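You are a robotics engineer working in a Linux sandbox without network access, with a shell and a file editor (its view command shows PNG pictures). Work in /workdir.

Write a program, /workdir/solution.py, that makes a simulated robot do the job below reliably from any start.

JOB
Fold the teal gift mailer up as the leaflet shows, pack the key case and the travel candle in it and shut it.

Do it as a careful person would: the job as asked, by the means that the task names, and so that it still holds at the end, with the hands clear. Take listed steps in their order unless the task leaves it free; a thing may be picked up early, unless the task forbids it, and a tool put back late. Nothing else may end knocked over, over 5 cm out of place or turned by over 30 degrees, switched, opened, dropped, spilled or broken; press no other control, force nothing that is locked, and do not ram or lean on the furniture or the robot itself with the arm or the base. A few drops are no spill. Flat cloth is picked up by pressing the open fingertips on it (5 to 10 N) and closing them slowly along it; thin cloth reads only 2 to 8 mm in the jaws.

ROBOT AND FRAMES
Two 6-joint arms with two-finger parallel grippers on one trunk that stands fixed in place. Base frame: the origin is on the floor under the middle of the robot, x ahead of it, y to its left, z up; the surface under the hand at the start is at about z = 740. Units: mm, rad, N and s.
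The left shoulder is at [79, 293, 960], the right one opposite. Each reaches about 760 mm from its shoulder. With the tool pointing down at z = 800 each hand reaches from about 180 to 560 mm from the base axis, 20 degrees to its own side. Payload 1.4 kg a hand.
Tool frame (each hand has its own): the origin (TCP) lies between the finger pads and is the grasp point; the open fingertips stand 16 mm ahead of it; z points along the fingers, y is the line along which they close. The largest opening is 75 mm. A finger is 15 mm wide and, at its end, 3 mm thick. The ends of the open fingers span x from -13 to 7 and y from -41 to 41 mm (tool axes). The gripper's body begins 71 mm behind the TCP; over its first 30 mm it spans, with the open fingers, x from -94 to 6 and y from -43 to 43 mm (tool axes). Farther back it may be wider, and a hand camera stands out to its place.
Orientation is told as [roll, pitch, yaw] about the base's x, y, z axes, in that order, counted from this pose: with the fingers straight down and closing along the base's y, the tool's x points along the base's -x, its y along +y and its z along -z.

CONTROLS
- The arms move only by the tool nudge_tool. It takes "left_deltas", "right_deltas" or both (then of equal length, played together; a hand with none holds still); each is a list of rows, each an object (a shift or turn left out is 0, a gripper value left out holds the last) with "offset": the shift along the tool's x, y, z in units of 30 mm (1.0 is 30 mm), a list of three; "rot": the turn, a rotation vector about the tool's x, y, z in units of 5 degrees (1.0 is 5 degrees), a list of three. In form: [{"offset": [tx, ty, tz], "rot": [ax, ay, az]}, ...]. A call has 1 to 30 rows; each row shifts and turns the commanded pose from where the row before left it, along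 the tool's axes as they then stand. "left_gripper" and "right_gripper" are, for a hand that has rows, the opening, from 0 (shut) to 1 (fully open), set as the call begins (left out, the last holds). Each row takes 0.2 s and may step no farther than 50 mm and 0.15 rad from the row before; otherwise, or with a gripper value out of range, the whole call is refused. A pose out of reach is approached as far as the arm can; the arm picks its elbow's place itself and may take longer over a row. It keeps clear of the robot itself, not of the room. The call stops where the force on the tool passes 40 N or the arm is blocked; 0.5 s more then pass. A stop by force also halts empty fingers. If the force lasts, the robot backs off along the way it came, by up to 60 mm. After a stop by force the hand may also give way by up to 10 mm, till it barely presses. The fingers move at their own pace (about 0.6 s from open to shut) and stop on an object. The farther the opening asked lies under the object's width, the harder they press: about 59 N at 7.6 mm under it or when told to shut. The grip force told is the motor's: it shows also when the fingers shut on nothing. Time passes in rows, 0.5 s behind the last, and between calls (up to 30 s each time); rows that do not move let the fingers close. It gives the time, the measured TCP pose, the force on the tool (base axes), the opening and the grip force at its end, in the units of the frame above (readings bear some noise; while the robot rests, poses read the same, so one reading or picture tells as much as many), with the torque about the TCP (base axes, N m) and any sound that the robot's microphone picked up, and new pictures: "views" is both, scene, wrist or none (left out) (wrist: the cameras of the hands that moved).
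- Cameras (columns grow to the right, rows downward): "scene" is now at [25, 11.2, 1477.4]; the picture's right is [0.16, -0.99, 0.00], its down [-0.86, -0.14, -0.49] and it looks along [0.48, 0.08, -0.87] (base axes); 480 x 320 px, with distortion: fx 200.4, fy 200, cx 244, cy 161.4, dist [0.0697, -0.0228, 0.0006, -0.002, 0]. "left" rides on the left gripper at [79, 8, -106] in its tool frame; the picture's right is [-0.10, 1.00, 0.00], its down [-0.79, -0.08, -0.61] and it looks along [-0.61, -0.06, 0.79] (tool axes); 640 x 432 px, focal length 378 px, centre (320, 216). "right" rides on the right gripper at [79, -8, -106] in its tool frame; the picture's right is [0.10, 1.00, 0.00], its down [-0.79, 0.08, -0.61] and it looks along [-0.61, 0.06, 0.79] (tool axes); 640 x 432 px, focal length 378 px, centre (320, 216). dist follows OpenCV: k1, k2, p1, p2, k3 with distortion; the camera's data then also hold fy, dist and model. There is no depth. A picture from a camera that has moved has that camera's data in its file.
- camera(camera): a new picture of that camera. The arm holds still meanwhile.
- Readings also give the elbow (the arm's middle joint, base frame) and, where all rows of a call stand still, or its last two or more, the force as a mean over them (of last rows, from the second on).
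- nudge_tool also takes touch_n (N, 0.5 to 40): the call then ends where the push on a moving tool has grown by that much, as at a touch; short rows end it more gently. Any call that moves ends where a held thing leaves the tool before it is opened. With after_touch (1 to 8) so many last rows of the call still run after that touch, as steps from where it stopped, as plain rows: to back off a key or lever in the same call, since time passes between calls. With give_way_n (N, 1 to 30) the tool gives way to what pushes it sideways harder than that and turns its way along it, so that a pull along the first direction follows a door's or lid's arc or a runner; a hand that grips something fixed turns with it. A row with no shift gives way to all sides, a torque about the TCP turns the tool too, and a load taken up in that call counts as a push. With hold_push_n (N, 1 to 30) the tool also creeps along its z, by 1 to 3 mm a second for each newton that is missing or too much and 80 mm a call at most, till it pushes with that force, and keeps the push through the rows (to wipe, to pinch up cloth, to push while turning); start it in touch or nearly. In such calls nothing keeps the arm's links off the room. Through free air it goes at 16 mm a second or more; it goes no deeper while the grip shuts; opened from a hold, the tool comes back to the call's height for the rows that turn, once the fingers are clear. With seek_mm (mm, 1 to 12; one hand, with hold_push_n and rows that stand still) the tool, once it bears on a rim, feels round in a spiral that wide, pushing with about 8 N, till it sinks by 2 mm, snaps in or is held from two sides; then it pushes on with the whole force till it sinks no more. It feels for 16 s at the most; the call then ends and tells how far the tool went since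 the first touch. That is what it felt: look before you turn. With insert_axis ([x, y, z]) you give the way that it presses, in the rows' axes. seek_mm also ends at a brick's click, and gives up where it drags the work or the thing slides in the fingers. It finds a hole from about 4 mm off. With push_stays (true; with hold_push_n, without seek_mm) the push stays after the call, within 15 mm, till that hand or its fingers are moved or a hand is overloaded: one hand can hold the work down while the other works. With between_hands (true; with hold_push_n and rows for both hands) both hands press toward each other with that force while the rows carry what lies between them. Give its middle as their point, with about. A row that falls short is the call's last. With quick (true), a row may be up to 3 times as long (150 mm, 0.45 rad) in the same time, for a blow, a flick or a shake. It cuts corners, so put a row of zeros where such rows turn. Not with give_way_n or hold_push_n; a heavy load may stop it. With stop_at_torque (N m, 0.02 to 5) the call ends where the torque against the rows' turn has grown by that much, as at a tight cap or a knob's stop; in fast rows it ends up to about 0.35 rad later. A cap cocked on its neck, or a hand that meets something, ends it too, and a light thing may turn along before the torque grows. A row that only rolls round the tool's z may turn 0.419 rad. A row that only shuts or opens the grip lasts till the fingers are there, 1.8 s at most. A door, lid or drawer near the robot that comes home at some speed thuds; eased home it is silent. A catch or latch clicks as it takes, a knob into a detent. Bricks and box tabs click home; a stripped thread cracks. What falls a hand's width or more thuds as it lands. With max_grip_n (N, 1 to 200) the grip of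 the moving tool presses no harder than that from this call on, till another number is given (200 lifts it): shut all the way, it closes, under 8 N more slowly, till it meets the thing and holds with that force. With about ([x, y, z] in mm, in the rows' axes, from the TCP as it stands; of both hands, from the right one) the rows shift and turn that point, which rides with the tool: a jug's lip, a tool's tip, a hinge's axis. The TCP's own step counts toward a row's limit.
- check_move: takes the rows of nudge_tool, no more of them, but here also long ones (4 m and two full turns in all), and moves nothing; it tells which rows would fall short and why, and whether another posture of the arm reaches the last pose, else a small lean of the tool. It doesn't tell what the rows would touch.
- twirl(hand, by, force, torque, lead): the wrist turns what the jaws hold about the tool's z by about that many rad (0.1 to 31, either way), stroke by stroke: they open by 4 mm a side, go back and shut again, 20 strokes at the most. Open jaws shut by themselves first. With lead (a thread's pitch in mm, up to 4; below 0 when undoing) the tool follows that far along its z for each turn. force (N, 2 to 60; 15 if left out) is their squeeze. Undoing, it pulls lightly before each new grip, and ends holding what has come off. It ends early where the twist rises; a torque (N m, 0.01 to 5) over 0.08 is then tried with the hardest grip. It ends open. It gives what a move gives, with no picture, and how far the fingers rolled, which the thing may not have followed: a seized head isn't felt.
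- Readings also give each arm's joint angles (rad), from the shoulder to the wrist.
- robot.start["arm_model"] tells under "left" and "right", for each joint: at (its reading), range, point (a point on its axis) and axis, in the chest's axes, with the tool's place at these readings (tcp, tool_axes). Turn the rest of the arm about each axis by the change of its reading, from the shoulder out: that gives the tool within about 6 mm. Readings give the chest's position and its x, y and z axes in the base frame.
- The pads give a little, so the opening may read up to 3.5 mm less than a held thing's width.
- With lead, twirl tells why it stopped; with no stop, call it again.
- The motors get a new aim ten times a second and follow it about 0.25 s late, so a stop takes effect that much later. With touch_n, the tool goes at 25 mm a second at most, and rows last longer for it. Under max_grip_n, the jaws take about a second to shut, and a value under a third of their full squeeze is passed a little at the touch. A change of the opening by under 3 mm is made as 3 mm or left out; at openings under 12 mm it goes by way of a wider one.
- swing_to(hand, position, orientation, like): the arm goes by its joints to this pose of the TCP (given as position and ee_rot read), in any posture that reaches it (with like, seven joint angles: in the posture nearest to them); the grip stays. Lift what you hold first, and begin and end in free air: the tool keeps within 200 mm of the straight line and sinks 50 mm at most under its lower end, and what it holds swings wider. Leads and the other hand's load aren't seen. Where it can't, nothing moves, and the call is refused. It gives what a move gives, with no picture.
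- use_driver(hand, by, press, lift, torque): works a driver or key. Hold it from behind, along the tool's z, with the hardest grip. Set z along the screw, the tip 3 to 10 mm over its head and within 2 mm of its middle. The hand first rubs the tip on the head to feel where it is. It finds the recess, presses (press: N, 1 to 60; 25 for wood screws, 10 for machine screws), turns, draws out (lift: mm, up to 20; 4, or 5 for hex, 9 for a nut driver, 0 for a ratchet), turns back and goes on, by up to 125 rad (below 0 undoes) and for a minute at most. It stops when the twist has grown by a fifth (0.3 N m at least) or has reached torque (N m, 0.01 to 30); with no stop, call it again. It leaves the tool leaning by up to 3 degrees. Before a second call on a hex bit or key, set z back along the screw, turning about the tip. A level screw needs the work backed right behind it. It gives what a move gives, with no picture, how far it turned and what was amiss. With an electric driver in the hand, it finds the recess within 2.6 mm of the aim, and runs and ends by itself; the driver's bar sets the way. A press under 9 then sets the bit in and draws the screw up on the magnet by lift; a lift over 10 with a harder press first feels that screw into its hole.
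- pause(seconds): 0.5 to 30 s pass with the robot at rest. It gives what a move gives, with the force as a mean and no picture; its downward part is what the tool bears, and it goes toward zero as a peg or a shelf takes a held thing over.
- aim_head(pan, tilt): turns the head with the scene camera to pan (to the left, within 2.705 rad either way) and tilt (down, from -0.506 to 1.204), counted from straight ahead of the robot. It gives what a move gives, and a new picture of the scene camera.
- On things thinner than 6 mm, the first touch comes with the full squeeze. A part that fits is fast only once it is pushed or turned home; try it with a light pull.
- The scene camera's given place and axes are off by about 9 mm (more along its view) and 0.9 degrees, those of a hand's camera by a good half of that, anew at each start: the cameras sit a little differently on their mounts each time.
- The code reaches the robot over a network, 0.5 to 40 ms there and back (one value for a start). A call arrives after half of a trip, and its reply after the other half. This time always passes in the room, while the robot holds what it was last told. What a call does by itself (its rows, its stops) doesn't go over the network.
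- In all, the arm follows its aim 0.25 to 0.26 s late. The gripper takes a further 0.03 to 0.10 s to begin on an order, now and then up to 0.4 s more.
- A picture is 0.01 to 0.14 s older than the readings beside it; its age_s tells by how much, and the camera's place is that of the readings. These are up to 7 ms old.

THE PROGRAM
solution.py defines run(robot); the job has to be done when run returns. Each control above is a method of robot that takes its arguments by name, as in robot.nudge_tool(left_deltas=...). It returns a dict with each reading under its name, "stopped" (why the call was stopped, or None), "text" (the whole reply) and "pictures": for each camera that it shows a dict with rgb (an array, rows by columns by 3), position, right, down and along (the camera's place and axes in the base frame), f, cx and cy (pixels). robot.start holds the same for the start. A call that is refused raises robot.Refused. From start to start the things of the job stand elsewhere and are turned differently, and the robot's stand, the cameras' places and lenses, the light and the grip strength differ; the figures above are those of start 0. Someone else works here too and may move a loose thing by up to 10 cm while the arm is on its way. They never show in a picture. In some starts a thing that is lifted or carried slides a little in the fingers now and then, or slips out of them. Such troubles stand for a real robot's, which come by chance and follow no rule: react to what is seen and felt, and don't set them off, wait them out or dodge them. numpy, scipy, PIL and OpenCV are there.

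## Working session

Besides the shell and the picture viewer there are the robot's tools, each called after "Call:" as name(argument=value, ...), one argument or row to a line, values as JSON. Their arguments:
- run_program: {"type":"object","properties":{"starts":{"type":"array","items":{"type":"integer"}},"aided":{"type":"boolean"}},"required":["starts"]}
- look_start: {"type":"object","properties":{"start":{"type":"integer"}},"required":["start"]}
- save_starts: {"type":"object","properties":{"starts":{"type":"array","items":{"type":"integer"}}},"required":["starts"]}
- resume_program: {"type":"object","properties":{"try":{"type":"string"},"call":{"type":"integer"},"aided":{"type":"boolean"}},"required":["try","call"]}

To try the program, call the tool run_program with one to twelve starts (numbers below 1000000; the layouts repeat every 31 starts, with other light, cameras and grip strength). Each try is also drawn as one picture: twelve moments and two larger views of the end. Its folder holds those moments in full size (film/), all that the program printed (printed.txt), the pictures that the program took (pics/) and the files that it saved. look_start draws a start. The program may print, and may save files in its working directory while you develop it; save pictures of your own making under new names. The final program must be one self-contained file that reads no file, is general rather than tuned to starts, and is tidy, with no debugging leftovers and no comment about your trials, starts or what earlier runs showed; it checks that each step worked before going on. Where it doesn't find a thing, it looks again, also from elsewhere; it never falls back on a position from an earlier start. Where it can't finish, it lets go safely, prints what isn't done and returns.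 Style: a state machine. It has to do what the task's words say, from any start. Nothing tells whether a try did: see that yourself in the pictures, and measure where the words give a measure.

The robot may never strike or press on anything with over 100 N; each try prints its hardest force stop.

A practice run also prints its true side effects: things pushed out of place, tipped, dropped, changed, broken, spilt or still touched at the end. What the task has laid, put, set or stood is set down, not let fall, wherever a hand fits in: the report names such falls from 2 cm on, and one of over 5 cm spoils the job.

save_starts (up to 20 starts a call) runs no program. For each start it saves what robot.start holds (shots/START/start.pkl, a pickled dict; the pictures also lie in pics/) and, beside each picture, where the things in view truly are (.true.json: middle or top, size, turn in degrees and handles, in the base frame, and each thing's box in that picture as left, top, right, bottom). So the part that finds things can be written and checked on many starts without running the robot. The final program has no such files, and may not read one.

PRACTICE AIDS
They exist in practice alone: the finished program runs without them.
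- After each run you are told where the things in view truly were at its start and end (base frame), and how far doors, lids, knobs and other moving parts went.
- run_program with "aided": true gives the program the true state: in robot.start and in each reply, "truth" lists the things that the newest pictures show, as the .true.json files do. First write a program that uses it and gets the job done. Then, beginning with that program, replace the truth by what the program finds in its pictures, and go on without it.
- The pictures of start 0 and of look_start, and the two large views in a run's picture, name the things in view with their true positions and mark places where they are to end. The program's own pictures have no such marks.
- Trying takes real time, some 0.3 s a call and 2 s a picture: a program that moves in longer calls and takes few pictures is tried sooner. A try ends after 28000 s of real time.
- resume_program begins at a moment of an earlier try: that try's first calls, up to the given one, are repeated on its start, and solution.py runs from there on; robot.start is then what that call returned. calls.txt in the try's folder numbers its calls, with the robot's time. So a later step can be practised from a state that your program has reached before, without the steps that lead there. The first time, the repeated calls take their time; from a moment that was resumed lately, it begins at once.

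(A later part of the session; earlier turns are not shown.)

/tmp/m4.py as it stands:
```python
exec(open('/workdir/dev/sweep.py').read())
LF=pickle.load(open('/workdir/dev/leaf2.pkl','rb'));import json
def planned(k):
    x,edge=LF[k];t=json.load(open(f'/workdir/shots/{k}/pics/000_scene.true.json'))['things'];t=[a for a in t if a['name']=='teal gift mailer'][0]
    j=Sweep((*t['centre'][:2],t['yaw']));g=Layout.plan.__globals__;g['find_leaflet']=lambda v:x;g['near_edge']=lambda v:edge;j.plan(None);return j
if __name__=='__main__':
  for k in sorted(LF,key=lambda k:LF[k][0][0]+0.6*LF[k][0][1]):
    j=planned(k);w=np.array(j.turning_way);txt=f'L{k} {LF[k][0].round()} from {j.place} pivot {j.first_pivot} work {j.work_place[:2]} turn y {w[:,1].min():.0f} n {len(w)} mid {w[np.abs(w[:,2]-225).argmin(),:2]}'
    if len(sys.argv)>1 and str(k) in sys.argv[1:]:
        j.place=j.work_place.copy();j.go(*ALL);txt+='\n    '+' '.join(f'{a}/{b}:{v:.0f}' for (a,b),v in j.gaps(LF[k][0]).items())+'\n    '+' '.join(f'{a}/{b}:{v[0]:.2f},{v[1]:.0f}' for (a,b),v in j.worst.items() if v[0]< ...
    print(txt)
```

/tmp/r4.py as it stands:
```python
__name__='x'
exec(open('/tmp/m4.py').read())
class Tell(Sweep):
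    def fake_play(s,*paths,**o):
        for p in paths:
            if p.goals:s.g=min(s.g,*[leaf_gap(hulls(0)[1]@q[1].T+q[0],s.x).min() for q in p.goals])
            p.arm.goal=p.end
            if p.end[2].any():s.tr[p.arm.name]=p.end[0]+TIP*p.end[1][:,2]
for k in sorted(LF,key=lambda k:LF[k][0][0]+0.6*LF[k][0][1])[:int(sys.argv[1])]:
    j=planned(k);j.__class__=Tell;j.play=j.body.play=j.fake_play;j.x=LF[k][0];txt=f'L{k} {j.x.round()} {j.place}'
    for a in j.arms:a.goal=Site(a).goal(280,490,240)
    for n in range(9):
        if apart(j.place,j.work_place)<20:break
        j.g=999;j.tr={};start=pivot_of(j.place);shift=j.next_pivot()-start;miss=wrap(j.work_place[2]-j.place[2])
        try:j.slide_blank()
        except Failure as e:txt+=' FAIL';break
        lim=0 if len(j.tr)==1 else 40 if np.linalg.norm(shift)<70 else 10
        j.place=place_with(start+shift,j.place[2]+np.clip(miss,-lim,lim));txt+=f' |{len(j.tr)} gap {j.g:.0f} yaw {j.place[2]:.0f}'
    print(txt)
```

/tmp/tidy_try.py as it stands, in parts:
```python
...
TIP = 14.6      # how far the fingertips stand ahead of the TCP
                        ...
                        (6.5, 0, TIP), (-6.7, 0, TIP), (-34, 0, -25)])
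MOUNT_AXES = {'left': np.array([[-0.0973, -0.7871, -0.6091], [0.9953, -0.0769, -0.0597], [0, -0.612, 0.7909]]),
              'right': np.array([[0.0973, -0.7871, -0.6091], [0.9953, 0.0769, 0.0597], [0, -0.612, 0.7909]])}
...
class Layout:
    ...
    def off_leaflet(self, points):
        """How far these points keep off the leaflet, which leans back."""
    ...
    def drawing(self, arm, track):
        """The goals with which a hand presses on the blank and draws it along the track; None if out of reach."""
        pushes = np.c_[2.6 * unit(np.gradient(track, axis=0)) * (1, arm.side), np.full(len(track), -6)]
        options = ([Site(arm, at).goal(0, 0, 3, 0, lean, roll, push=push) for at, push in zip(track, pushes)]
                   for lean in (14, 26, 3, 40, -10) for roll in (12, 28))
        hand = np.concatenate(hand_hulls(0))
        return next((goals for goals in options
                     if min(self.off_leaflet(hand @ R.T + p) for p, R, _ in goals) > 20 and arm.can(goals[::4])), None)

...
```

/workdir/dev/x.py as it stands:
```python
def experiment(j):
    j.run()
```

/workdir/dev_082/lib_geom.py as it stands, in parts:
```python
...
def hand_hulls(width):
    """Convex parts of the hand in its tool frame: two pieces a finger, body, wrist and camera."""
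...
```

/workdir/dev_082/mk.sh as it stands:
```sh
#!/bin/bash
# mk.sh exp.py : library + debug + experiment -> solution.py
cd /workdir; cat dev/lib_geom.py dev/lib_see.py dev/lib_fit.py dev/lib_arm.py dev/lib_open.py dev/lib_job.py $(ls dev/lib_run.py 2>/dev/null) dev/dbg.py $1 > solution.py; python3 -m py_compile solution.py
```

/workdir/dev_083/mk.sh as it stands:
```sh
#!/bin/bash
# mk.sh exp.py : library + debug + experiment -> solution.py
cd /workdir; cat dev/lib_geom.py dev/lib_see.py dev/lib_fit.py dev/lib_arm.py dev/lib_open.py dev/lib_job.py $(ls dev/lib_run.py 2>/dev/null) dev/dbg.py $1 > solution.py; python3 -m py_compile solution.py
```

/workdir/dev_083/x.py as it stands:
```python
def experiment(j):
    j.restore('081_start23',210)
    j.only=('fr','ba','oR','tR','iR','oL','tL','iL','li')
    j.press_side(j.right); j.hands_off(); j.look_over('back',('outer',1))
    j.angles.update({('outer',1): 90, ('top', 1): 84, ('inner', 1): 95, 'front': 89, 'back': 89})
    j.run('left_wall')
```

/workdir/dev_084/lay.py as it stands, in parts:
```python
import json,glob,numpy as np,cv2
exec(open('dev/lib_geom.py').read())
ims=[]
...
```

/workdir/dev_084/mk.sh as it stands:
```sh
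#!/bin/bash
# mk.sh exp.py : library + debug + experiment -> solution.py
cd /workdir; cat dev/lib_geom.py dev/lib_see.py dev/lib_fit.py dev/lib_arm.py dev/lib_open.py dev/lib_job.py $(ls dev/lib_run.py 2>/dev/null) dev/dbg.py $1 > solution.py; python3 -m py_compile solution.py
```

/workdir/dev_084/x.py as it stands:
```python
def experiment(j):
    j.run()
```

```bash
cd /workdir; python3 - <<'E'
p='dev/lib_geom.py';s=open(p).read()
s=s.replace('''MOUNT_AXES = {''','''HAND_CORNERS = np.array([(x, y, z) for x in (-94, 9) for y in (-43, 43) for z in (-49, -101)] + [(0, 0, TIP)])
MOUNT_AXES = {''');open(p,'w').write(s)
p='dev/lib_open.py';s=open(p).read()
s=s.replace('''        hand = np.concatenate(hand_hulls(0))
''','').replace("self.off_leaflet(hand @ R.T + p)","self.off_leaflet(HAND_CORNERS @ R.T + p)");open(p,'w').write(s)
E
python3 dev/tidy.py /tmp/tidy_try.py; python3 /tmp/r4.py 10; python3 /tmp/m4.py 8 | head -3
```

```text
unknown names set() | lines 1909 | longest 130
L8 [482.  48. -10.] [ 348. -123.  126.] |2 gap 6 yaw 136 |2 gap 38 yaw 176 |2 gap 31 yaw 180
L1 [630.  42.   2.] [414. -82.  76.] |2 gap 75 yaw 86 |2 gap 42 yaw 126 |2 gap 86 yaw 166 |2 gap 125 yaw 180
L19 [642.  44.   9.] [ 397.  -67. -107.] |2 gap 43 yaw -147 |2 gap 74 yaw -180 |2 gap 153 yaw -180
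L30 [592. 138.   2.] [298.  89. -82.] |2 gap 70 yaw -92 |2 gap 26 yaw -132 |2 gap 32 yaw -172 |2 gap 36 yaw -180
L4 [676.   8.  15.] [ 466. -114. -114.] |2 gap 36 yaw -154 |2 gap 81 yaw -180
L10 [710. -46.  17.] [403. -59.   1.] |2 gap 136 yaw 11 |2 gap 104 yaw 51 |2 gap 71 yaw 91 |2 gap 96 yaw 131 |2 gap 139 yaw 171 |2 gap 178 yaw 180
L11 [632. 100.   6.] [430. -62. -91.] |2 gap 39 yaw -131 |2 gap 39 yaw -171 |2 gap 50 yaw -180
L2 [596. 168.   2.] [ 344.   55. -110.] |2 gap 79 yaw -120 |2 gap 23 yaw -160 |2 gap 64 yaw -180
L20 [700.   0.  19.] [ 420. -180.  -25.] |2 gap 82 yaw -65 |2 gap 111 yaw -105 |2 gap 55 yaw -145 |2 gap 66 yaw -180
L27 [604. 172. -19.] [418.  71.  44.] |2 gap 144 yaw 54 |2 gap 23 yaw 94 |2 gap 45 yaw 134 |2 gap 91 yaw 174 |2 gap 132 yaw 180
L8 [482.  48. -10.] from [ 348. -123.  126.] pivot [ 463. -170.] work [ 478. -110.] turn y -215 n 38 mid [ 420. -215.]
    front_wall/l:6 turn_round/box:10 left_ears/box:10 left_ears/l:5 right_ears/box:10 right_wall/box:10 left_wall/box:10 left_wing/box:10 right_wing/box:10 tuck_flap/box:10 tuck_flap/l:-3
    right_wall/r:0.62,208 left_wall/r:0.14,255 left_wall/l:0.14,262 left_wing/r:0.28,203 right_wing/l:0.58,203 tuck_flap/r:0.35,205 tuck_flap/l:0.15,315 shut/l:0.10,231 shut/r:0.14,344
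```

```bash
cd /workdir; dev/mk.sh dev/x.py
```

```text
(no output)
```

Call:
run_program(
  starts=[58,66,72,39,61,31,69,85,34,42,33,67],
  aided=true,
)

```text
start 58: the program ran to its end; ended at 717 s after 372 calls; force stops 0; side effects: none; picture: runs/089_start58/film.png
truly, at the start (base frame, mm): teal gift mailer middle [418.0, 71.0, 741.0], turned 44.0 degrees; key case middle [492.0, 348.0, 748.0], turned -175.0 degrees; teal gift mailer inside top [416.0, 74.0, 743.0], turned 44.0 degrees; travel candle middle [543.0, -194.0, 749.0], turned 22.0 degrees; teal gift mailer lid middle [306.0, 186.0, 741.0], turned to -0.0 degrees (shut 90.0, open 0.0); teal gift mailer right lid wing middle [377.0, 255.0, 741.0], turned to 0.0 degrees (shut 90.0, open 0.0); teal gift mailer tuck flap middle [253.0, 240.0, 741.0], turned to -0.0 degrees (shut 90.0, open 0.0); teal gift mailer back wall middle [362.0, 129.0, 741.0], turned to -0.0 degrees (shut 90.0, open 0.0); teal gift mailer right back ear middle [440.0, 203.0, 741.0], turned to 0.0 degrees (shut 90.0, open 0.0); teal gift mailer left lid wing middle [236.0, 117.0, 741.0], turned to 0.0 degrees (shut 90.0, open 0.0); teal gift mailer left back ear middle [286.0, 53.0, 741.0], turned to 0.0 degrees (shut 90.0, open 0.0); teal gift mailer right outer wall middle [503.0, 154.0, 741.0], turned to -0.0 degrees (shut 90.0, open 0.0); teal gift mailer right wall top middle [526.0, 177.0, 741.0], turned to -0.0 degrees (shut 90.0, open 0.0); teal gift mailer right inner wall middle [549.0, 199.0, 741.0], turned to -0.0 degrees (shut 90.0, open 0.0); teal gift mailer left outer wall middle [334.0, -11.0, 741.0], turned to -0.0 degrees (shut 90.0, open 0.0); teal gift mailer front wall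 middle [475.0, 14.0, 741.0], turned to 0.0 degrees (shut 90.0, open 0.0)
truly, at the end (base frame, mm): key case middle [408.0, 48.0, 751.0], turned -180.0 degrees; teal gift mailer left wall top middle [409.0, 105.0, 800.0], turned to 93.6 degrees (shut 90.0, open 0.0)
truly, parts that move: teal gift mailer lid turns from 90 (shut) to 0 (open) degrees: -0 at the start, -7.2 to 91.4 on the way, 91.4 at the end; teal gift mailer right lid wing turns from 90 (shut) to 0 (open) degrees: 0 at the start, -0.7 to 172 on the way, 96.5 at the end; teal gift mailer tuck flap turns from 90 (shut) to 0 (open) degrees: -0 at the start, -0 to 121.8 on the way, 88.2 at the end; teal gift mailer back wall turns from 90 (shut) to 0 (open) degrees: -0 at the start, -0 to 137.7 on the way, 91.3 at the end; teal gift mailer right back ear turns from 90 (shut) to 0 (open) degrees: 0 at the start, -4.5 to 144 on the way, 89.4 at the end; teal gift mailer left lid wing turns from 90 (shut) to 0 (open) degrees: 0 at the start, -0.4 to 172 on the way, 96.6 at the end; teal gift mailer left back ear turns from 90 (shut) to 0 (open) degrees: 0 at the start, -1.1 to 138.2 on the way, 89.5 at the end; teal gift mailer right outer wall turns from 90 (shut) to 0 (open) degrees: -0 at the start, -0.1 to 90.5 on the way, 89.5 at the end
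The mailer is folded, packed and shut.

start 66: the program ran to its end; ended at 834 s after 451 calls; force stops 0; side effects: none; picture: runs/089_start66/film.png
truly, at the start (base frame, mm): teal gift mailer middle [466.0, -114.0, 741.0], turned -114.0 degrees; key case middle [356.0, 83.0, 748.0], turned 35.0 degrees; teal gift mailer inside top [470.0, -116.0, 743.0], turned -114.0 degrees; travel candle middle [307.0, -342.0, 749.0], turned -115.0 degrees; teal gift mailer left front ear middle [437.0, 16.0, 741.0], turned to -0.0 degrees (shut 90.0, open 0.0); teal gift mailer front wall middle [392.0, -81.0, 741.0], turned to 0.0 degrees (shut 90.0, open 0.0); teal gift mailer right front ear middle [350.0, -180.0, 741.0], turned to -0.0 degrees (shut 90.0, open 0.0); teal gift mailer right inner wall middle [392.0, -281.0, 741.0], turned to -0.0 degrees (shut 90.0, open 0.0); teal gift mailer right wall top middle [405.0, -252.0, 741.0], turned to -0.0 degrees (shut 90.0, open 0.0); teal gift mailer right outer wall middle [418.0, -222.0, 741.0], turned to -0.0 degrees (shut 90.0, open 0.0); teal gift mailer right back ear middle [495.0, -245.0, 741.0], turned to 0.0 degrees (shut 90.0, open 0.0); teal gift mailer left outer wall middle [514.0, -6.0, 741.0], turned to -0.0 degrees (shut 90.0, open 0.0); teal gift mailer left wall top middle [527.0, 24.0, 741.0], turned to -0.0 degrees (shut 90.0, open 0.0); teal gift mailer left inner wall middle [540.0, 53.0, 741.0], turned to -0.0 degrees (shut 90.0, open 0.0); teal gift mailer back wall middle [540.0, -147.0, 741.0], turned to -0.0 degrees (shut 90.0, open 0.0); teal gift mailer right lid wing middle [573.0, -269.0, 741.0], turned to 0.0 degrees (shut 90.0, open 0.0)
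truly, at the end (base frame, mm): key case middle [376.0, 59.0, 751.0], turned 2.0 degrees; teal gift mailer left wall top middle [375.0, 113.0, 800.0], turned to 93.0 degrees (shut 90.0, open 0.0); teal gift mailer left outer wall middle [375.0, 117.0, 771.0], turned to 89.5 degrees (shut 90.0, open 0.0)
truly, parts that move: teal gift mailer left front ear turns from 90 (shut) to 0 (open) degrees: -0 at the start, -6 to 156.9 on the way, 89.4 at the end; teal gift mailer front wall turns from 90 (shut) to 0 (open) degrees: 0 at the start, 0 to 137.7 on the way, 89.3 at the end; teal gift mailer right front ear turns from 90 (shut) to 0 (open) degrees: -0 at the start, -6 to 152.4 on the way, 89.4 at the end; teal gift mailer right inner wall turns from 90 (shut) to 0 (open) degrees: -0 at the start, -0 to 108.3 on the way, 86.5 at the end; teal gift mailer right wall top turns from 90 (shut) to 0 (open) degrees: -0 at the start, -0 to 93.3 on the way, 92.8 at the end; teal gift mailer right outer wall turns from 90 (shut) to 0 (open) degrees: -0 at the start, -0 to 90.5 on the way, 89.5 at the end; teal gift mailer right back ear turns from 90 (shut) to 0 (open) degrees: 0 at the start, -4.9 to 141.3 on the way, 89.4 at the end; teal gift mailer left outer wall turns from 90 (shut) to 0 (open) degrees: -0 at the start, -0 to 90.4 on the way, 89.5 at the end
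shutting the lid: stopped in row 8 (right hand): the arm was blocked; the commanded pose is now the measured one
shutting the lid: stopped in row 8 (right hand): the arm was blocked; the commanded pose is now the measured one
shutting the lid: the lid is not shut
The mailer is folded, packed and shut.

start 72: the program ran to its end; ended at 735 s after 381 calls; force stops 0; side effects: none; picture: runs/089_start72/film.png
truly, at the start (base frame, mm): teal gift mailer middle [403.0, -59.0, 741.0], turned 1.0 degrees; key case middle [526.0, 300.0, 748.0], turned 78.0 degrees; teal gift mailer inside top [403.0, -55.0, 743.0], turned 1.0 degrees; travel candle middle [443.0, -235.0, 749.0], turned 97.0 degrees; teal gift mailer left lid wing middle [301.0, 100.0, 741.0], turned to 0.0 degrees (shut 90.0, open 0.0); teal gift mailer lid middle [400.0, 102.0, 741.0], turned to -0.0 degrees (shut 90.0, open 0.0); teal gift mailer left back ear middle [294.0, 19.0, 741.0], turned to 0.0 degrees (shut 90.0, open 0.0); teal gift mailer tuck flap middle [398.0, 177.0, 741.0], turned to -0.0 degrees (shut 90.0, open 0.0); teal gift mailer back wall middle [401.0, 22.0, 741.0], turned to -0.0 degrees (shut 90.0, open 0.0); teal gift mailer left outer wall middle [285.0, -61.0, 741.0], turned to -0.0 degrees (shut 90.0, open 0.0); teal gift mailer right lid wing middle [498.0, 104.0, 741.0], turned to 0.0 degrees (shut 90.0, open 0.0); teal gift mailer left wall top middle [252.0, -62.0, 741.0], turned to -0.0 degrees (shut 90.0, open 0.0); teal gift mailer left inner wall middle [220.0, -62.0, 741.0], turned to -0.0 degrees (shut 90.0, open 0.0); teal gift mailer right back ear middle [509.0, 23.0, 741.0], turned to 0.0 degrees (shut 90.0, open 0.0); teal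 gift mailer left front ear middle [297.0, -140.0, 741.0], turned to -0.0 degrees (shut 90.0, open 0.0); teal gift mailer right outer wall middle [521.0, -57.0, 741.0], turned to -0.0 degrees (shut 90.0, open 0.0)
truly, at the end (base frame, mm): key case middle [412.0, 51.0, 751.0], turned 1.0 degrees; teal gift mailer left wall top middle [404.0, 110.0, 800.0], turned to 93.1 degrees (shut 90.0, open 0.0)
truly, parts that move: teal gift mailer left lid wing turns from 90 (shut) to 0 (open) degrees: 0 at the start, -0.3 to 170.5 on the way, 95.2 at the end; teal gift mailer lid turns from 90 (shut) to 0 (open) degrees: -0 at the start, -7.5 to 91.4 on the way, 91.4 at the end; teal gift mailer left back ear turns from 90 (shut) to 0 (open) degrees: 0 at the start, -1.1 to 150.2 on the way, 89.5 at the end; teal gift mailer tuck flap turns from 90 (shut) to 0 (open) degrees: -0 at the start, -0 to 129.8 on the way, 88.2 at the end; teal gift mailer back wall turns from 90 (shut) to 0 (open) degrees: -0 at the start, -0 to 138 on the way, 91.3 at the end; teal gift mailer left outer wall turns from 90 (shut) to 0 (open) degrees: -0 at the start, -0 to 90.4 on the way, 89.5 at the end; teal gift mailer right lid wing turns from 90 (shut) to 0 (open) degrees: 0 at the start, -0.4 to 172 on the way, 96.5 at the end; teal gift mailer left wall top turns from 90 (shut) to 0 (open) degrees: -0 at the start, -0.1 to 99.4 on the way, 93.1 at the end
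The mailer is folded, packed and shut.

start 39: the program ran to its end; ended at 726 s after 387 calls; force stops 0; side effects: none; picture: runs/089_start39/film.png
truly, at the start (base frame, mm): teal gift mailer middle [348.0, -123.0, 741.0], turned 126.0 degrees; key case middle [248.0, 161.0, 748.0], turned -124.0 degrees; teal gift mailer inside top [345.0, -126.0, 743.0], turned 126.0 degrees; travel candle middle [397.0, -487.0, 749.0], turned 107.0 degrees; teal gift mailer right outer wall middle [279.0, -28.0, 741.0], turned to -0.0 degrees (shut 90.0, open 0.0); teal gift mailer right wall top middle [260.0, -1.0, 741.0], turned to -0.0 degrees (shut 90.0, open 0.0); teal gift mailer left back ear middle [346.0, -257.0, 741.0], turned to 0.0 degrees (shut 90.0, open 0.0); teal gift mailer right inner wall middle [241.0, 25.0, 741.0], turned to -0.0 degrees (shut 90.0, open 0.0); teal gift mailer left lid wing middle [275.0, -297.0, 741.0], turned to 0.0 degrees (shut 90.0, open 0.0); teal gift mailer right front ear middle [349.0, 10.0, 741.0], turned to -0.0 degrees (shut 90.0, open 0.0); teal gift mailer right back ear middle [221.0, -83.0, 741.0], turned to 0.0 degrees (shut 90.0, open 0.0); teal gift mailer left outer wall middle [417.0, -219.0, 741.0], turned to -0.0 degrees (shut 90.0, open 0.0); teal gift mailer left wall top middle [436.0, -245.0, 741.0], turned to -0.0 degrees (shut 90.0, open 0.0); teal gift mailer left inner wall middle [455.0, -271.0, 741.0], turned to -0.0 degrees (shut 90.0, open 0.0); teal gift mailer back wall middle [282.0, -171.0, 741.0], turned to -0.0 degrees (shut 90.0, open 0.0); teal gift mailer lid middle [218.0, -217.0, 741.0], turned to -0.0 degrees (shut 90.0, open 0.0)
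truly, at the end (base frame, mm): key case middle [407.0, 43.0, 751.0], turned 179.0 degrees
truly, parts that move: teal gift mailer right outer wall turns from 90 (shut) to 0 (open) degrees: -0 at the start, -0.1 to 90.4 on the way, 89.5 at the end; teal gift mailer right wall top turns from 90 (shut) to 0 (open) degrees: -0 at the start, -0 to 93.3 on the way, 92.4 at the end; teal gift mailer left back ear turns from 90 (shut) to 0 (open) degrees: 0 at the start, -1.2 to 131 on the way, 89.5 at the end; teal gift mailer right inner wall turns from 90 (shut) to 0 (open) degrees: -0 at the start, -0 to 106.9 on the way, 86.9 at the end; teal gift mailer left lid wing turns from 90 (shut) to 0 (open) degrees: 0 at the start, -0.8 to 167.7 on the way, 93.6 at the end; teal gift mailer right front ear turns from 90 (shut) to 0 (open) degrees: -0 at the start, -6 to 152.9 on the way, 89.4 at the end; teal gift mailer right back ear turns from 90 (shut) to 0 (open) degrees: 0 at the start, -4.3 to 144.1 on the way, 89.4 at the end; teal gift mailer left outer wall turns from 90 (shut) to 0 (open) degrees: -0 at the start, -0 to 90.4 on the way, 89.5 at the end
The mailer is folded, packed and shut.

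start 61: the program ran to its end; ended at 715 s after 372 calls; force stops 0; side effects: none; picture: runs/089_start61/film.png
truly, at the start (base frame, mm): teal gift mailer middle [298.0, 89.0, 741.0], turned -82.0 degrees; key case middle [438.0, 314.0, 748.0], turned -31.0 degrees; teal gift mailer inside top [302.0, 89.0, 743.0], turned -82.0 degrees; travel candle middle [312.0, -157.0, 749.0], turned -17.0 degrees; teal gift mailer right outer wall middle [315.0, -28.0, 741.0], turned to -0.0 degrees (shut 90.0, open 0.0); teal gift mailer right front ear middle [234.0, -29.0, 741.0], turned to -0.0 degrees (shut 90.0, open 0.0); teal gift mailer left wall top middle [276.0, 238.0, 741.0], turned to -0.0 degrees (shut 90.0, open 0.0); teal gift mailer left back ear middle [361.0, 206.0, 741.0], turned to 0.0 degrees (shut 90.0, open 0.0); teal gift mailer left outer wall middle [281.0, 205.0, 741.0], turned to -0.0 degrees (shut 90.0, open 0.0); teal gift mailer right wall top middle [319.0, -61.0, 741.0], turned to -0.0 degrees (shut 90.0, open 0.0); teal gift mailer left inner wall middle [272.0, 270.0, 741.0], turned to -0.0 degrees (shut 90.0, open 0.0); teal gift mailer right inner wall middle [324.0, -92.0, 741.0], turned to -0.0 degrees (shut 90.0, open 0.0); teal gift mailer right back ear middle [392.0, -6.0, 741.0], turned to 0.0 degrees (shut 90.0, open 0.0); teal gift mailer front wall middle [218.0, 77.0, 741.0], turned to 0.0 degrees (shut 90.0, open 0.0); teal gift mailer left lid wing middle [443.0, 209.0, 741.0], turned to 0.0 degrees (shut 90.0, open 0.0); teal gift mailer left front ear middle [204.0, 184.0, 741.0], turned to -0.0 degrees (shut 90.0, open 0.0)
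truly, at the end (base frame, mm): teal gift mailer middle [406.0, 20.0, 741.0], turned -90.0 degrees; key case middle [405.0, 50.0, 751.0], turned 2.0 degrees; teal gift mailer left wall top middle [406.0, 105.0, 800.0], turned to 93.7 degrees (shut 90.0, open 0.0)
truly, parts that move: teal gift mailer right outer wall turns from 90 (shut) to 0 (open) degrees: -0 at the start, -0 to 90.5 on the way, 89.5 at the end; teal gift mailer right front ear turns from 90 (shut) to 0 (open) degrees: -0 at the start, -7 to 152.6 on the way, 89.4 at the end; teal gift mailer left wall top turns from 90 (shut) to 0 (open) degrees: -0 at the start, -0 to 99.4 on the way, 93.7 at the end; teal gift mailer left back ear turns from 90 (shut) to 0 (open) degrees: 0 at the start, -1.1 to 142.1 on the way, 89.5 at the end; teal gift mailer left outer wall turns from 90 (shut) to 0 (open) degrees: -0 at the start, -0 to 90.4 on the way, 89.5 at the end; teal gift mailer right wall top turns from 90 (shut) to 0 (open) degrees: -0 at the start, -0.1 to 94.1 on the way, 93.5 at the end; teal gift mailer left inner wall turns from 90 (shut) to 0 (open) degrees: -0 at the start, -0 to 109.5 on the way, 85.6 at the end; teal gift mailer right inner wall turns from 90 (shut) to 0 (open) degrees: -0 at the start, -0 to 108.8 on the way, 85.8 at the end
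The mailer is folded, packed and shut.

start 31: the program ran to its end; ended at 721 s after 390 calls; force stops 0; side effects: none; picture: runs/089_start31/film.png
truly, at the start (base frame, mm): teal gift mailer middle [477.0, 52.0, 741.0], turned 150.0 degrees; key case middle [432.0, 386.0, 748.0], turned -79.0 degrees; teal gift mailer inside top [475.0, 48.0, 743.0], turned 150.0 degrees; travel candle middle [519.0, -294.0, 749.0], turned 9.0 degrees; teal gift mailer right inner wall middle [318.0, 142.0, 741.0], turned to -0.0 degrees (shut 90.0, open 0.0); teal gift mailer right wall top middle [346.0, 127.0, 741.0], turned to -0.0 degrees (shut 90.0, open 0.0); teal gift mailer right outer wall middle [375.0, 110.0, 741.0], turned to -0.0 degrees (shut 90.0, open 0.0); teal gift mailer right front ear middle [423.0, 174.0, 741.0], turned to -0.0 degrees (shut 90.0, open 0.0); teal gift mailer right back ear middle [345.0, 36.0, 741.0], turned to 0.0 degrees (shut 90.0, open 0.0); teal gift mailer right lid wing middle [312.0, -39.0, 741.0], turned to 0.0 degrees (shut 90.0, open 0.0); teal gift mailer front wall middle [517.0, 122.0, 741.0], turned to 0.0 degrees (shut 90.0, open 0.0); teal gift mailer back wall middle [437.0, -19.0, 741.0], turned to -0.0 degrees (shut 90.0, open 0.0); teal gift mailer tuck flap middle [360.0, -153.0, 741.0], turned to -0.0 degrees (shut 90.0, open 0.0); teal gift mailer lid middle [398.0, -88.0, 741.0], turned to -0.0 degrees (shut 90.0, open 0.0); teal gift mailer left front ear middle [610.0, 68.0, 741.0], turned to -0.0 degrees (shut 90.0, open 0.0); teal gift mailer left outer wall middle [580.0, -7.0, 741.0], turned to -0.0 degrees (shut 90.0, open 0.0)
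truly, at the end (base frame, mm): teal gift mailer middle [415.0, 21.0, 741.0], turned -91.0 degrees; key case middle [411.0, 50.0, 751.0], turned 0.0 degrees; teal gift mailer left wall top middle [416.0, 106.0, 800.0], turned to 93.1 degrees (shut 90.0, open 0.0)
truly, parts that move: teal gift mailer right inner wall turns from 90 (shut) to 0 (open) degrees: -0 at the start, -0 to 108.1 on the way, 91.9 at the end; teal gift mailer right wall top turns from 90 (shut) to 0 (open) degrees: -0 at the start, -0 to 90.3 on the way, 87.4 at the end; teal gift mailer right outer wall turns from 90 (shut) to 0 (open) degrees: -0 at the start, -0 to 90.4 on the way, 89.5 at the end; teal gift mailer right front ear turns from 90 (shut) to 0 (open) degrees: -0 at the start, -4 to 148.2 on the way, 89.4 at the end; teal gift mailer right back ear turns from 90 (shut) to 0 (open) degrees: 0 at the start, -3.1 to 143.8 on the way, 89.4 at the end; teal gift mailer right lid wing turns from 90 (shut) to 0 (open) degrees: 0 at the start, -0.4 to 170.8 on the way, 95.7 at the end; teal gift mailer front wall turns from 90 (shut) to 0 (open) degrees: 0 at the start, 0 to 136.6 on the way, 89.2 at the end; teal gift mailer back wall turns from 90 (shut) to 0 (open) degrees: -0 at the start, -0 to 136.8 on the way, 91.2 at the end
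moving the items out of the way: stopped in row 6 (right hand): the held thing left the tool; the commanded pose is now the measured one
The mailer is folded, packed and shut.

start 69: the program ran to its end; ended at 704 s after 373 calls; force stops 0; side effects: none; picture: runs/089_start69/film.png
truly, at the start (base frame, mm): teal gift mailer middle [544.0, -1.0, 741.0], turned 107.0 degrees; key case middle [541.0, 363.0, 748.0], turned -64.0 degrees; teal gift mailer inside top [540.0, -2.0, 743.0], turned 107.0 degrees; travel candle middle [458.0, -224.0, 749.0], turned 131.0 degrees; teal gift mailer right back ear middle [436.0, 78.0, 741.0], turned to 0.0 degrees (shut 90.0, open 0.0); teal gift mailer right lid wing middle [361.0, 46.0, 741.0], turned to 0.0 degrees (shut 90.0, open 0.0); teal gift mailer right inner wall middle [490.0, 174.0, 741.0], turned to -0.0 degrees (shut 90.0, open 0.0); teal gift mailer right wall top middle [499.0, 143.0, 741.0], turned to -0.0 degrees (shut 90.0, open 0.0); teal gift mailer right outer wall middle [509.0, 112.0, 741.0], turned to -0.0 degrees (shut 90.0, open 0.0); teal gift mailer lid middle [391.0, -48.0, 741.0], turned to -0.0 degrees (shut 90.0, open 0.0); teal gift mailer back wall middle [466.0, -25.0, 741.0], turned to -0.0 degrees (shut 90.0, open 0.0); teal gift mailer right front ear middle [588.0, 125.0, 741.0], turned to -0.0 degrees (shut 90.0, open 0.0); teal gift mailer tuck flap middle [318.0, -70.0, 741.0], turned to -0.0 degrees (shut 90.0, open 0.0); teal gift mailer front wall middle [621.0, 23.0, 741.0], turned to 0.0 degrees (shut 90.0, open 0.0); teal gift mailer left lid wing middle [419.0, -142.0, 741.0], turned to 0.0 degrees (shut 90.0, open 0.0); teal gift mailer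 left back ear middle [499.0, -127.0, 741.0], turned to 0.0 degrees (shut 90.0, open 0.0)
truly, at the end (base frame, mm): teal gift mailer middle [406.0, 22.0, 741.0], turned -90.0 degrees; key case middle [404.0, 51.0, 751.0], turned 1.0 degrees
truly, parts that move: teal gift mailer right back ear turns from 90 (shut) to 0 (open) degrees: 0 at the start, -5.3 to 146.5 on the way, 89.4 at the end; teal gift mailer right lid wing turns from 90 (shut) to 0 (open) degrees: 0 at the start, -1 to 172 on the way, 96.6 at the end; teal gift mailer right inner wall turns from 90 (shut) to 0 (open) degrees: -0 at the start, -0 to 108 on the way, 91.8 at the end; teal gift mailer right wall top turns from 90 (shut) to 0 (open) degrees: -0 at the start, -0 to 90.7 on the way, 87.5 at the end; teal gift mailer right outer wall turns from 90 (shut) to 0 (open) degrees: -0 at the start, -0 to 90.4 on the way, 89.5 at the end; teal gift mailer lid turns from 90 (shut) to 0 (open) degrees: -0 at the start, -7.7 to 91.4 on the way, 91.4 at the end; teal gift mailer back wall turns from 90 (shut) to 0 (open) degrees: -0 at the start, -0 to 138.2 on the way, 91.2 at the end; teal gift mailer right front ear turns from 90 (shut) to 0 (open) degrees: -0 at the start, -5.4 to 154.2 on the way, 89.4 at the end
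The mailer is folded, packed and shut.

start 85: the program ran to its end; ended at 402 s after 167 calls; force stops 0; side effects: none; picture: runs/089_start85/film.png
truly, at the start (base frame, mm): teal gift mailer middle [513.0, -48.0, 741.0], turned 49.0 degrees; key case middle [422.0, 293.0, 748.0], turned -88.0 degrees; teal gift mailer inside top [510.0, -46.0, 743.0], turned 49.0 degrees; travel candle middle [692.0, -271.0, 749.0], turned 175.0 degrees; teal gift mailer tuck flap middle [335.0, 107.0, 741.0], turned to -0.0 degrees (shut 90.0, open 0.0); teal gift mailer lid middle [392.0, 57.0, 741.0], turned to -0.0 degrees (shut 90.0, open 0.0); teal gift mailer left lid wing middle [327.0, -17.0, 741.0], turned to 0.0 degrees (shut 90.0, open 0.0); teal gift mailer right lid wing middle [457.0, 131.0, 741.0], turned to 0.0 degrees (shut 90.0, open 0.0); teal gift mailer back wall middle [452.0, 5.0, 741.0], turned to -0.0 degrees (shut 90.0, open 0.0); teal gift mailer left back ear middle [382.0, -77.0, 741.0], turned to 0.0 degrees (shut 90.0, open 0.0); teal gift mailer right back ear middle [524.0, 85.0, 741.0], turned to 0.0 degrees (shut 90.0, open 0.0); teal gift mailer left outer wall middle [435.0, -137.0, 741.0], turned to -0.0 degrees (shut 90.0, open 0.0); teal gift mailer right outer wall middle [591.0, 40.0, 741.0], turned to -0.0 degrees (shut 90.0, open 0.0); teal gift mailer left wall top middle [413.0, -162.0, 741.0], turned to -0.0 degrees (shut 90.0, open 0.0); teal gift mailer right wall top middle [612.0, 65.0, 741.0], turned to -0.0 degrees (shut 90.0, open 0.0); teal gift mailer left inner wall middle [392.0, -186.0, 741.0], turned to -0.0 degrees (shut 90.0, open 0.0)
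truly, at the end (base frame, mm): teal gift mailer middle [492.0, -30.0, 742.0], turned 179.0 degrees; key case middle [422.0, 293.0, 748.0], turned -88.0 degrees; teal gift mailer inside top [492.0, -34.0, 743.0], turned 179.0 degrees; travel candle middle [406.0, -399.0, 749.0], turned 175.0 degrees; teal gift mailer tuck flap middle [487.0, -266.0, 742.0], turned to 0.0 degrees (shut 90.0, open 0.0); teal gift mailer right lid wing middle [390.0, -189.0, 742.0], turned to 0.3 degrees (shut 90.0, open 0.0); teal gift mailer lid middle [489.0, -191.0, 742.0], turned to 0.0 degrees (shut 90.0, open 0.0)
truly, parts that move: teal gift mailer tuck flap turns from 90 (shut) to 0 (open) degrees: -0 at the start, -0 to 0.1 on the way, 0 at the end; teal gift mailer lid turns from 90 (shut) to 0 (open) degrees: -0 at the start, -0 to 5.8 on the way, 0 at the end; teal gift mailer left lid wing turns from 90 (shut) to 0 (open) degrees: 0 at the start, 0 to 0.1 on the way, 0.1 at the end; teal gift mailer right lid wing turns from 90 (shut) to 0 (open) degrees: 0 at the start, 0 to 0.3 on the way, 0.3 at the end; teal gift mailer back wall turns from 90 (shut) to 0 (open) degrees: -0 at the start, -0 to 4.5 on the way, -0 at the end; teal gift mailer left back ear turns from 90 (shut) to 0 (open) degrees: 0 at the start, 0 to 0.1 on the way, 0 at the end; teal gift mailer right back ear turns from 90 (shut) to 0 (open) degrees: 0 at the start, 0 to 0.1 on the way, 0.1 at the end; teal gift mailer left outer wall turns from 90 (shut) to 0 (open) degrees: -0 at the start, -0 to -0 on the way, 0 at the end
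raising the front wall: the front wall does not stand
raising the front wall: the front wall does not stand
raising the front wall: the front wall does not stand
raising the front wall: the front wall does not stand
Not done: raising the front wall; raising the back wall; turning the mailer; folding in the left ears; folding in the right ears; rolling in the right wall; rolling in the left wall; packing the candle and the key case; folding the lid's left wing; folding the lid's right wing; folding the tuck flap; shutting the lid

start 34: the program ran to its end; ended at 875 s after 471 calls; force stops 0; side effects: none; picture: runs/089_start34/film.png
truly, at the start (base frame, mm): teal gift mailer middle [376.0, -16.0, 741.0], turned -82.0 degrees; key case middle [475.0, 291.0, 748.0], turned -176.0 degrees; teal gift mailer inside top [380.0, -15.0, 743.0], turned -82.0 degrees; travel candle middle [473.0, -322.0, 749.0], turned -135.0 degrees; teal gift mailer left wall top middle [354.0, 133.0, 741.0], turned to -0.0 degrees (shut 90.0, open 0.0); teal gift mailer left inner wall middle [349.0, 165.0, 741.0], turned to -0.0 degrees (shut 90.0, open 0.0); teal gift mailer left outer wall middle [359.0, 101.0, 741.0], turned to -0.0 degrees (shut 90.0, open 0.0); teal gift mailer left front ear middle [282.0, 79.0, 741.0], turned to -0.0 degrees (shut 90.0, open 0.0); teal gift mailer left back ear middle [439.0, 102.0, 741.0], turned to 0.0 degrees (shut 90.0, open 0.0); teal gift mailer front wall middle [296.0, -28.0, 741.0], turned to 0.0 degrees (shut 90.0, open 0.0); teal gift mailer back wall middle [456.0, -4.0, 741.0], turned to -0.0 degrees (shut 90.0, open 0.0); teal gift mailer left lid wing middle [520.0, 105.0, 741.0], turned to 0.0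 degrees (shut 90.0, open 0.0); teal gift mailer lid middle [535.0, 7.0, 741.0], turned to -0.0 degrees (shut 90.0, open 0.0); teal gift mailer right front ear middle [313.0, -134.0, 741.0], turned to -0.0 degrees (shut 90.0, open 0.0); teal gift mailer right outer wall middle [393.0, -133.0, 741.0], turned to -0.0 degrees (shut 90.0, open 0.0); teal gift mailer right back ear middle [470.0, -111.0, 741.0], turned to 0.0 degrees (shut 90.0, open 0.0)
truly, at the end (base frame, mm): key case middle [403.0, 51.0, 751.0], turned 179.0 degrees
truly, parts that move: teal gift mailer left wall top turns from 90 (shut) to 0 (open) degrees: -0 at the start, -0.1 to 99.3 on the way, 92.5 at the end; teal gift mailer left inner wall turns from 90 (shut) to 0 (open) degrees: -0 at the start, -0 to 109 on the way, 86.8 at the end; teal gift mailer left outer wall turns from 90 (shut) to 0 (open) degrees: -0 at the start, -0 to 90.4 on the way, 89.5 at the end; teal gift mailer left front ear turns from 90 (shut) to 0 (open) degrees: -0 at the start, -6.5 to 149.4 on the way, 89.4 at the end; teal gift mailer left back ear turns from 90 (shut) to 0 (open) degrees: 0 at the start, -1.2 to 141.2 on the way, 89.5 at the end; teal gift mailer front wall turns from 90 (shut) to 0 (open) degrees: 0 at the start, 0 to 138 on the way, 89.2 at the end; teal gift mailer back wall turns from 90 (shut) to 0 (open) degrees: -0 at the start, -0 to 137.4 on the way, 91.3 at the end; teal gift mailer left lid wing turns from 90 (shut) to 0 (open) degrees: 0 at the start, -0.9 to 158.9 on the way, 89 at the end
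rolling in the right wall: the side wall's tab is not in its slot
rolling in the right wall: the side wall's tab is not in its slot
rolling in the right wall: the side wall's tab is not in its slot
The mailer is folded, packed and shut.

start 42: the program ran to its end; ended at 827 s after 481 calls; force stops 0; side effects: none; picture: runs/089_start42/film.png
truly, at the start (base frame, mm): teal gift mailer middle [430.0, -62.0, 741.0], turned -91.0 degrees; key case middle [496.0, 262.0, 748.0], turned -178.0 degrees; teal gift mailer inside top [434.0, -62.0, 743.0], turned -91.0 degrees; travel candle middle [567.0, -264.0, 749.0], turned -3.0 degrees; teal gift mailer right inner wall middle [425.0, -245.0, 741.0], turned to -0.0 degrees (shut 90.0, open 0.0); teal gift mailer right wall top middle [426.0, -213.0, 741.0], turned to -0.0 degrees (shut 90.0, open 0.0); teal gift mailer left inner wall middle [434.0, 121.0, 741.0], turned to -0.0 degrees (shut 90.0, open 0.0); teal gift mailer right front ear middle [348.0, -167.0, 741.0], turned to -0.0 degrees (shut 90.0, open 0.0); teal gift mailer left wall top middle [433.0, 89.0, 741.0], turned to -0.0 degrees (shut 90.0, open 0.0); teal gift mailer right outer wall middle [427.0, -180.0, 741.0], turned to -0.0 degrees (shut 90.0, open 0.0)
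truly, at the end (base frame, mm): key case middle [402.0, 45.0, 751.0], turned 179.0 degrees; teal gift mailer left wall top middle [400.0, 104.0, 800.0], turned to 92.9 degrees (shut 90.0, open 0.0)
truly, parts that move: teal gift mailer right inner wall turns from 90 (shut) to 0 (open) degrees: -0 at the start, -0 to 106.8 on the way, 91.6 at the end; teal gift mailer right wall top turns from 90 (shut) to 0 (open) degrees: -0 at the start, -0.1 to 90.9 on the way, 87.7 at the end; teal gift mailer left inner wall turns from 90 (shut) to 0 (open) degrees: -0 at the start, -0 to 110.9 on the way, 86.3 at the end; teal gift mailer right front ear turns from 90 (shut) to 0 (open) degrees: -0 at the start, -6.5 to 158.5 on the way, 89.4 at the end; teal gift mailer left wall top turns from 90 (shut) to 0 (open) degrees: -0 at the start, -0 to 99.3 on the way, 92.9 at the end; teal gift mailer right outer wall turns from 90 (shut) to 0 (open) degrees: -0 at the start, -0 to 90.5 on the way, 89.5 at the end; teal gift mailer right back ear turns from 90 (shut) to 0 (open) degrees: 0 at the start, -4.3 to 146.5 on the way, 89.4 at the end; teal gift mailer right lid wing turns from 90 (shut) to 0 (open) degrees: 0 at the start, -0.2 to 172 on the way, 96.4 at the end
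rolling in the left wall: the side wall's tab is not in its slot
packing the candle and the key case: the key case is out of reach
packing the candle and the key case: the key case is out of reach
packing the candle and the key case: the key case is out of reach
The mailer is folded, packed and shut.

start 33: the program ran to its end; ended at 714 s after 368 calls; force stops 0; side effects: none; picture: runs/089_start33/film.png
truly, at the start (base frame, mm): teal gift mailer middle [344.0, 55.0, 741.0], turned -110.0 degrees; key case middle [373.0, 431.0, 748.0], turned 99.0 degrees; teal gift mailer inside top [348.0, 54.0, 743.0], turned -110.0 degrees; travel candle middle [273.0, -262.0, 749.0], turned -85.0 degrees; teal gift mailer left front ear middle [307.0, 184.0, 741.0], turned to -0.0 degrees (shut 90.0, open 0.0); teal gift mailer left wall top middle [397.0, 197.0, 741.0], turned to -0.0 degrees (shut 90.0, open 0.0); teal gift mailer left outer wall middle [385.0, 166.0, 741.0], turned to -0.0 degrees (shut 90.0, open 0.0); teal gift mailer left inner wall middle [408.0, 227.0, 741.0], turned to -0.0 degrees (shut 90.0, open 0.0); teal gift mailer right outer wall middle [304.0, -55.0, 741.0], turned to -0.0 degrees (shut 90.0, open 0.0); teal gift mailer right front ear middle [233.0, -18.0, 741.0], turned to -0.0 degrees (shut 90.0, open 0.0); teal gift mailer right wall top middle [292.0, -86.0, 741.0], turned to -0.0 degrees (shut 90.0, open 0.0); teal gift mailer right inner wall middle [281.0, -116.0, 741.0], turned to -0.0 degrees (shut 90.0, open 0.0); teal gift mailer left back ear middle [456.0, 129.0, 741.0], turned to 0.0 degrees (shut 90.0, open 0.0); teal gift mailer front wall middle [269.0, 83.0, 741.0], turned to 0.0 degrees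 (shut 90.0, open 0.0); teal gift mailer right back ear middle [382.0, -73.0, 741.0], turned to 0.0 degrees (shut 90.0, open 0.0); teal gift mailer back wall middle [421.0, 27.0, 741.0], turned to -0.0 degrees (shut 90.0, open 0.0)
truly, at the end (base frame, mm): key case middle [406.0, 52.0, 751.0], turned 1.0 degrees
truly, parts that move: teal gift mailer left front ear turns from 90 (shut) to 0 (open) degrees: -0 at the start, -8 to 156.3 on the way, 89.4 at the end; teal gift mailer left wall top turns from 90 (shut) to 0 (open) degrees: -0 at the start, -0.1 to 99.1 on the way, 93.6 at the end; teal gift mailer left outer wall turns from 90 (shut) to 0 (open) degrees: -0 at the start, -0 to 90.4 on the way, 89.5 at the end; teal gift mailer left inner wall turns from 90 (shut) to 0 (open) degrees: -0 at the start, -0 to 108.3 on the way, 85.7 at the end; teal gift mailer right outer wall turns from 90 (shut) to 0 (open) degrees: -0 at the start, -0 to 90.5 on the way, 89.5 at the end; teal gift mailer right front ear turns from 90 (shut) to 0 (open) degrees: -0 at the start, -8 to 151.1 on the way, 89.4 at the end; teal gift mailer right wall top turns from 90 (shut) to 0 (open) degrees: -0 at the start, -0 to 93.8 on the way, 93.4 at the end; teal gift mailer right inner wall turns from 90 (shut) to 0 (open) degrees: -0 at the start, -0 to 106.8 on the way, 85.8 at the end
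The mailer is folded, packed and shut.

start 67: the program ran to its end; ended at 805 s after 430 calls; force stops 0; side effects: none; picture: runs/089_start67/film.png
truly, at the start (base frame, mm): teal gift mailer middle [488.0, -92.0, 741.0], turned 20.0 degrees; key case middle [609.0, 182.0, 748.0], turned -150.0 degrees; teal gift mailer inside top [486.0, -88.0, 743.0], turned 20.0 degrees; travel candle middle [504.0, -325.0, 749.0], turned 161.0 degrees; teal gift mailer tuck flap middle [408.0, 130.0, 741.0], turned to -0.0 degrees (shut 90.0, open 0.0); teal gift mailer left front ear middle [413.0, -203.0, 741.0], turned to -0.0 degrees (shut 90.0, open 0.0); teal gift mailer left inner wall middle [315.0, -154.0, 741.0], turned to -0.0 degrees (shut 90.0, open 0.0); teal gift mailer lid middle [434.0, 59.0, 741.0], turned to -0.0 degrees (shut 90.0, open 0.0)
truly, at the end (base frame, mm): key case middle [389.0, 49.0, 751.0], turned 180.0 degrees; teal gift mailer left wall top middle [390.0, 106.0, 800.0], turned to 93.4 degrees (shut 90.0, open 0.0)
truly, parts that move: teal gift mailer tuck flap turns from 90 (shut) to 0 (open) degrees: -0 at the start, -0 to 131.4 on the way, 88.2 at the end; teal gift mailer left front ear turns from 90 (shut) to 0 (open) degrees: -0 at the start, -4.9 to 149.1 on the way, 89.4 at the end; teal gift mailer left inner wall turns from 90 (shut) to 0 (open) degrees: -0 at the start, -0 to 106.9 on the way, 85.9 at the end; teal gift mailer lid turns from 90 (shut) to 0 (open) degrees: -0 at the start, -7.2 to 91.4 on the way, 91.4 at the end; teal gift mailer left wall top turns from 90 (shut) to 0 (open) degrees: -0 at the start, -0 to 99 on the way, 93.4 at the end; teal gift mailer left outer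 wall turns from 90 (shut) to 0 (open) degrees: -0 at the start, -0 to 90.4 on the way, 89.5 at the end; teal gift mailer front wall turns from 90 (shut) to 0 (open) degrees: 0 at the start, 0 to 137.1 on the way, 89.2 at the end; teal gift mailer left back ear turns from 90 (shut) to 0 (open) degrees: 0 at the start, -1.1 to 139.4 on the way, 89.5 at the end
rolling in the right wall: the side wall's tab is not in its slot
The mailer is folded, packed and shut.
```

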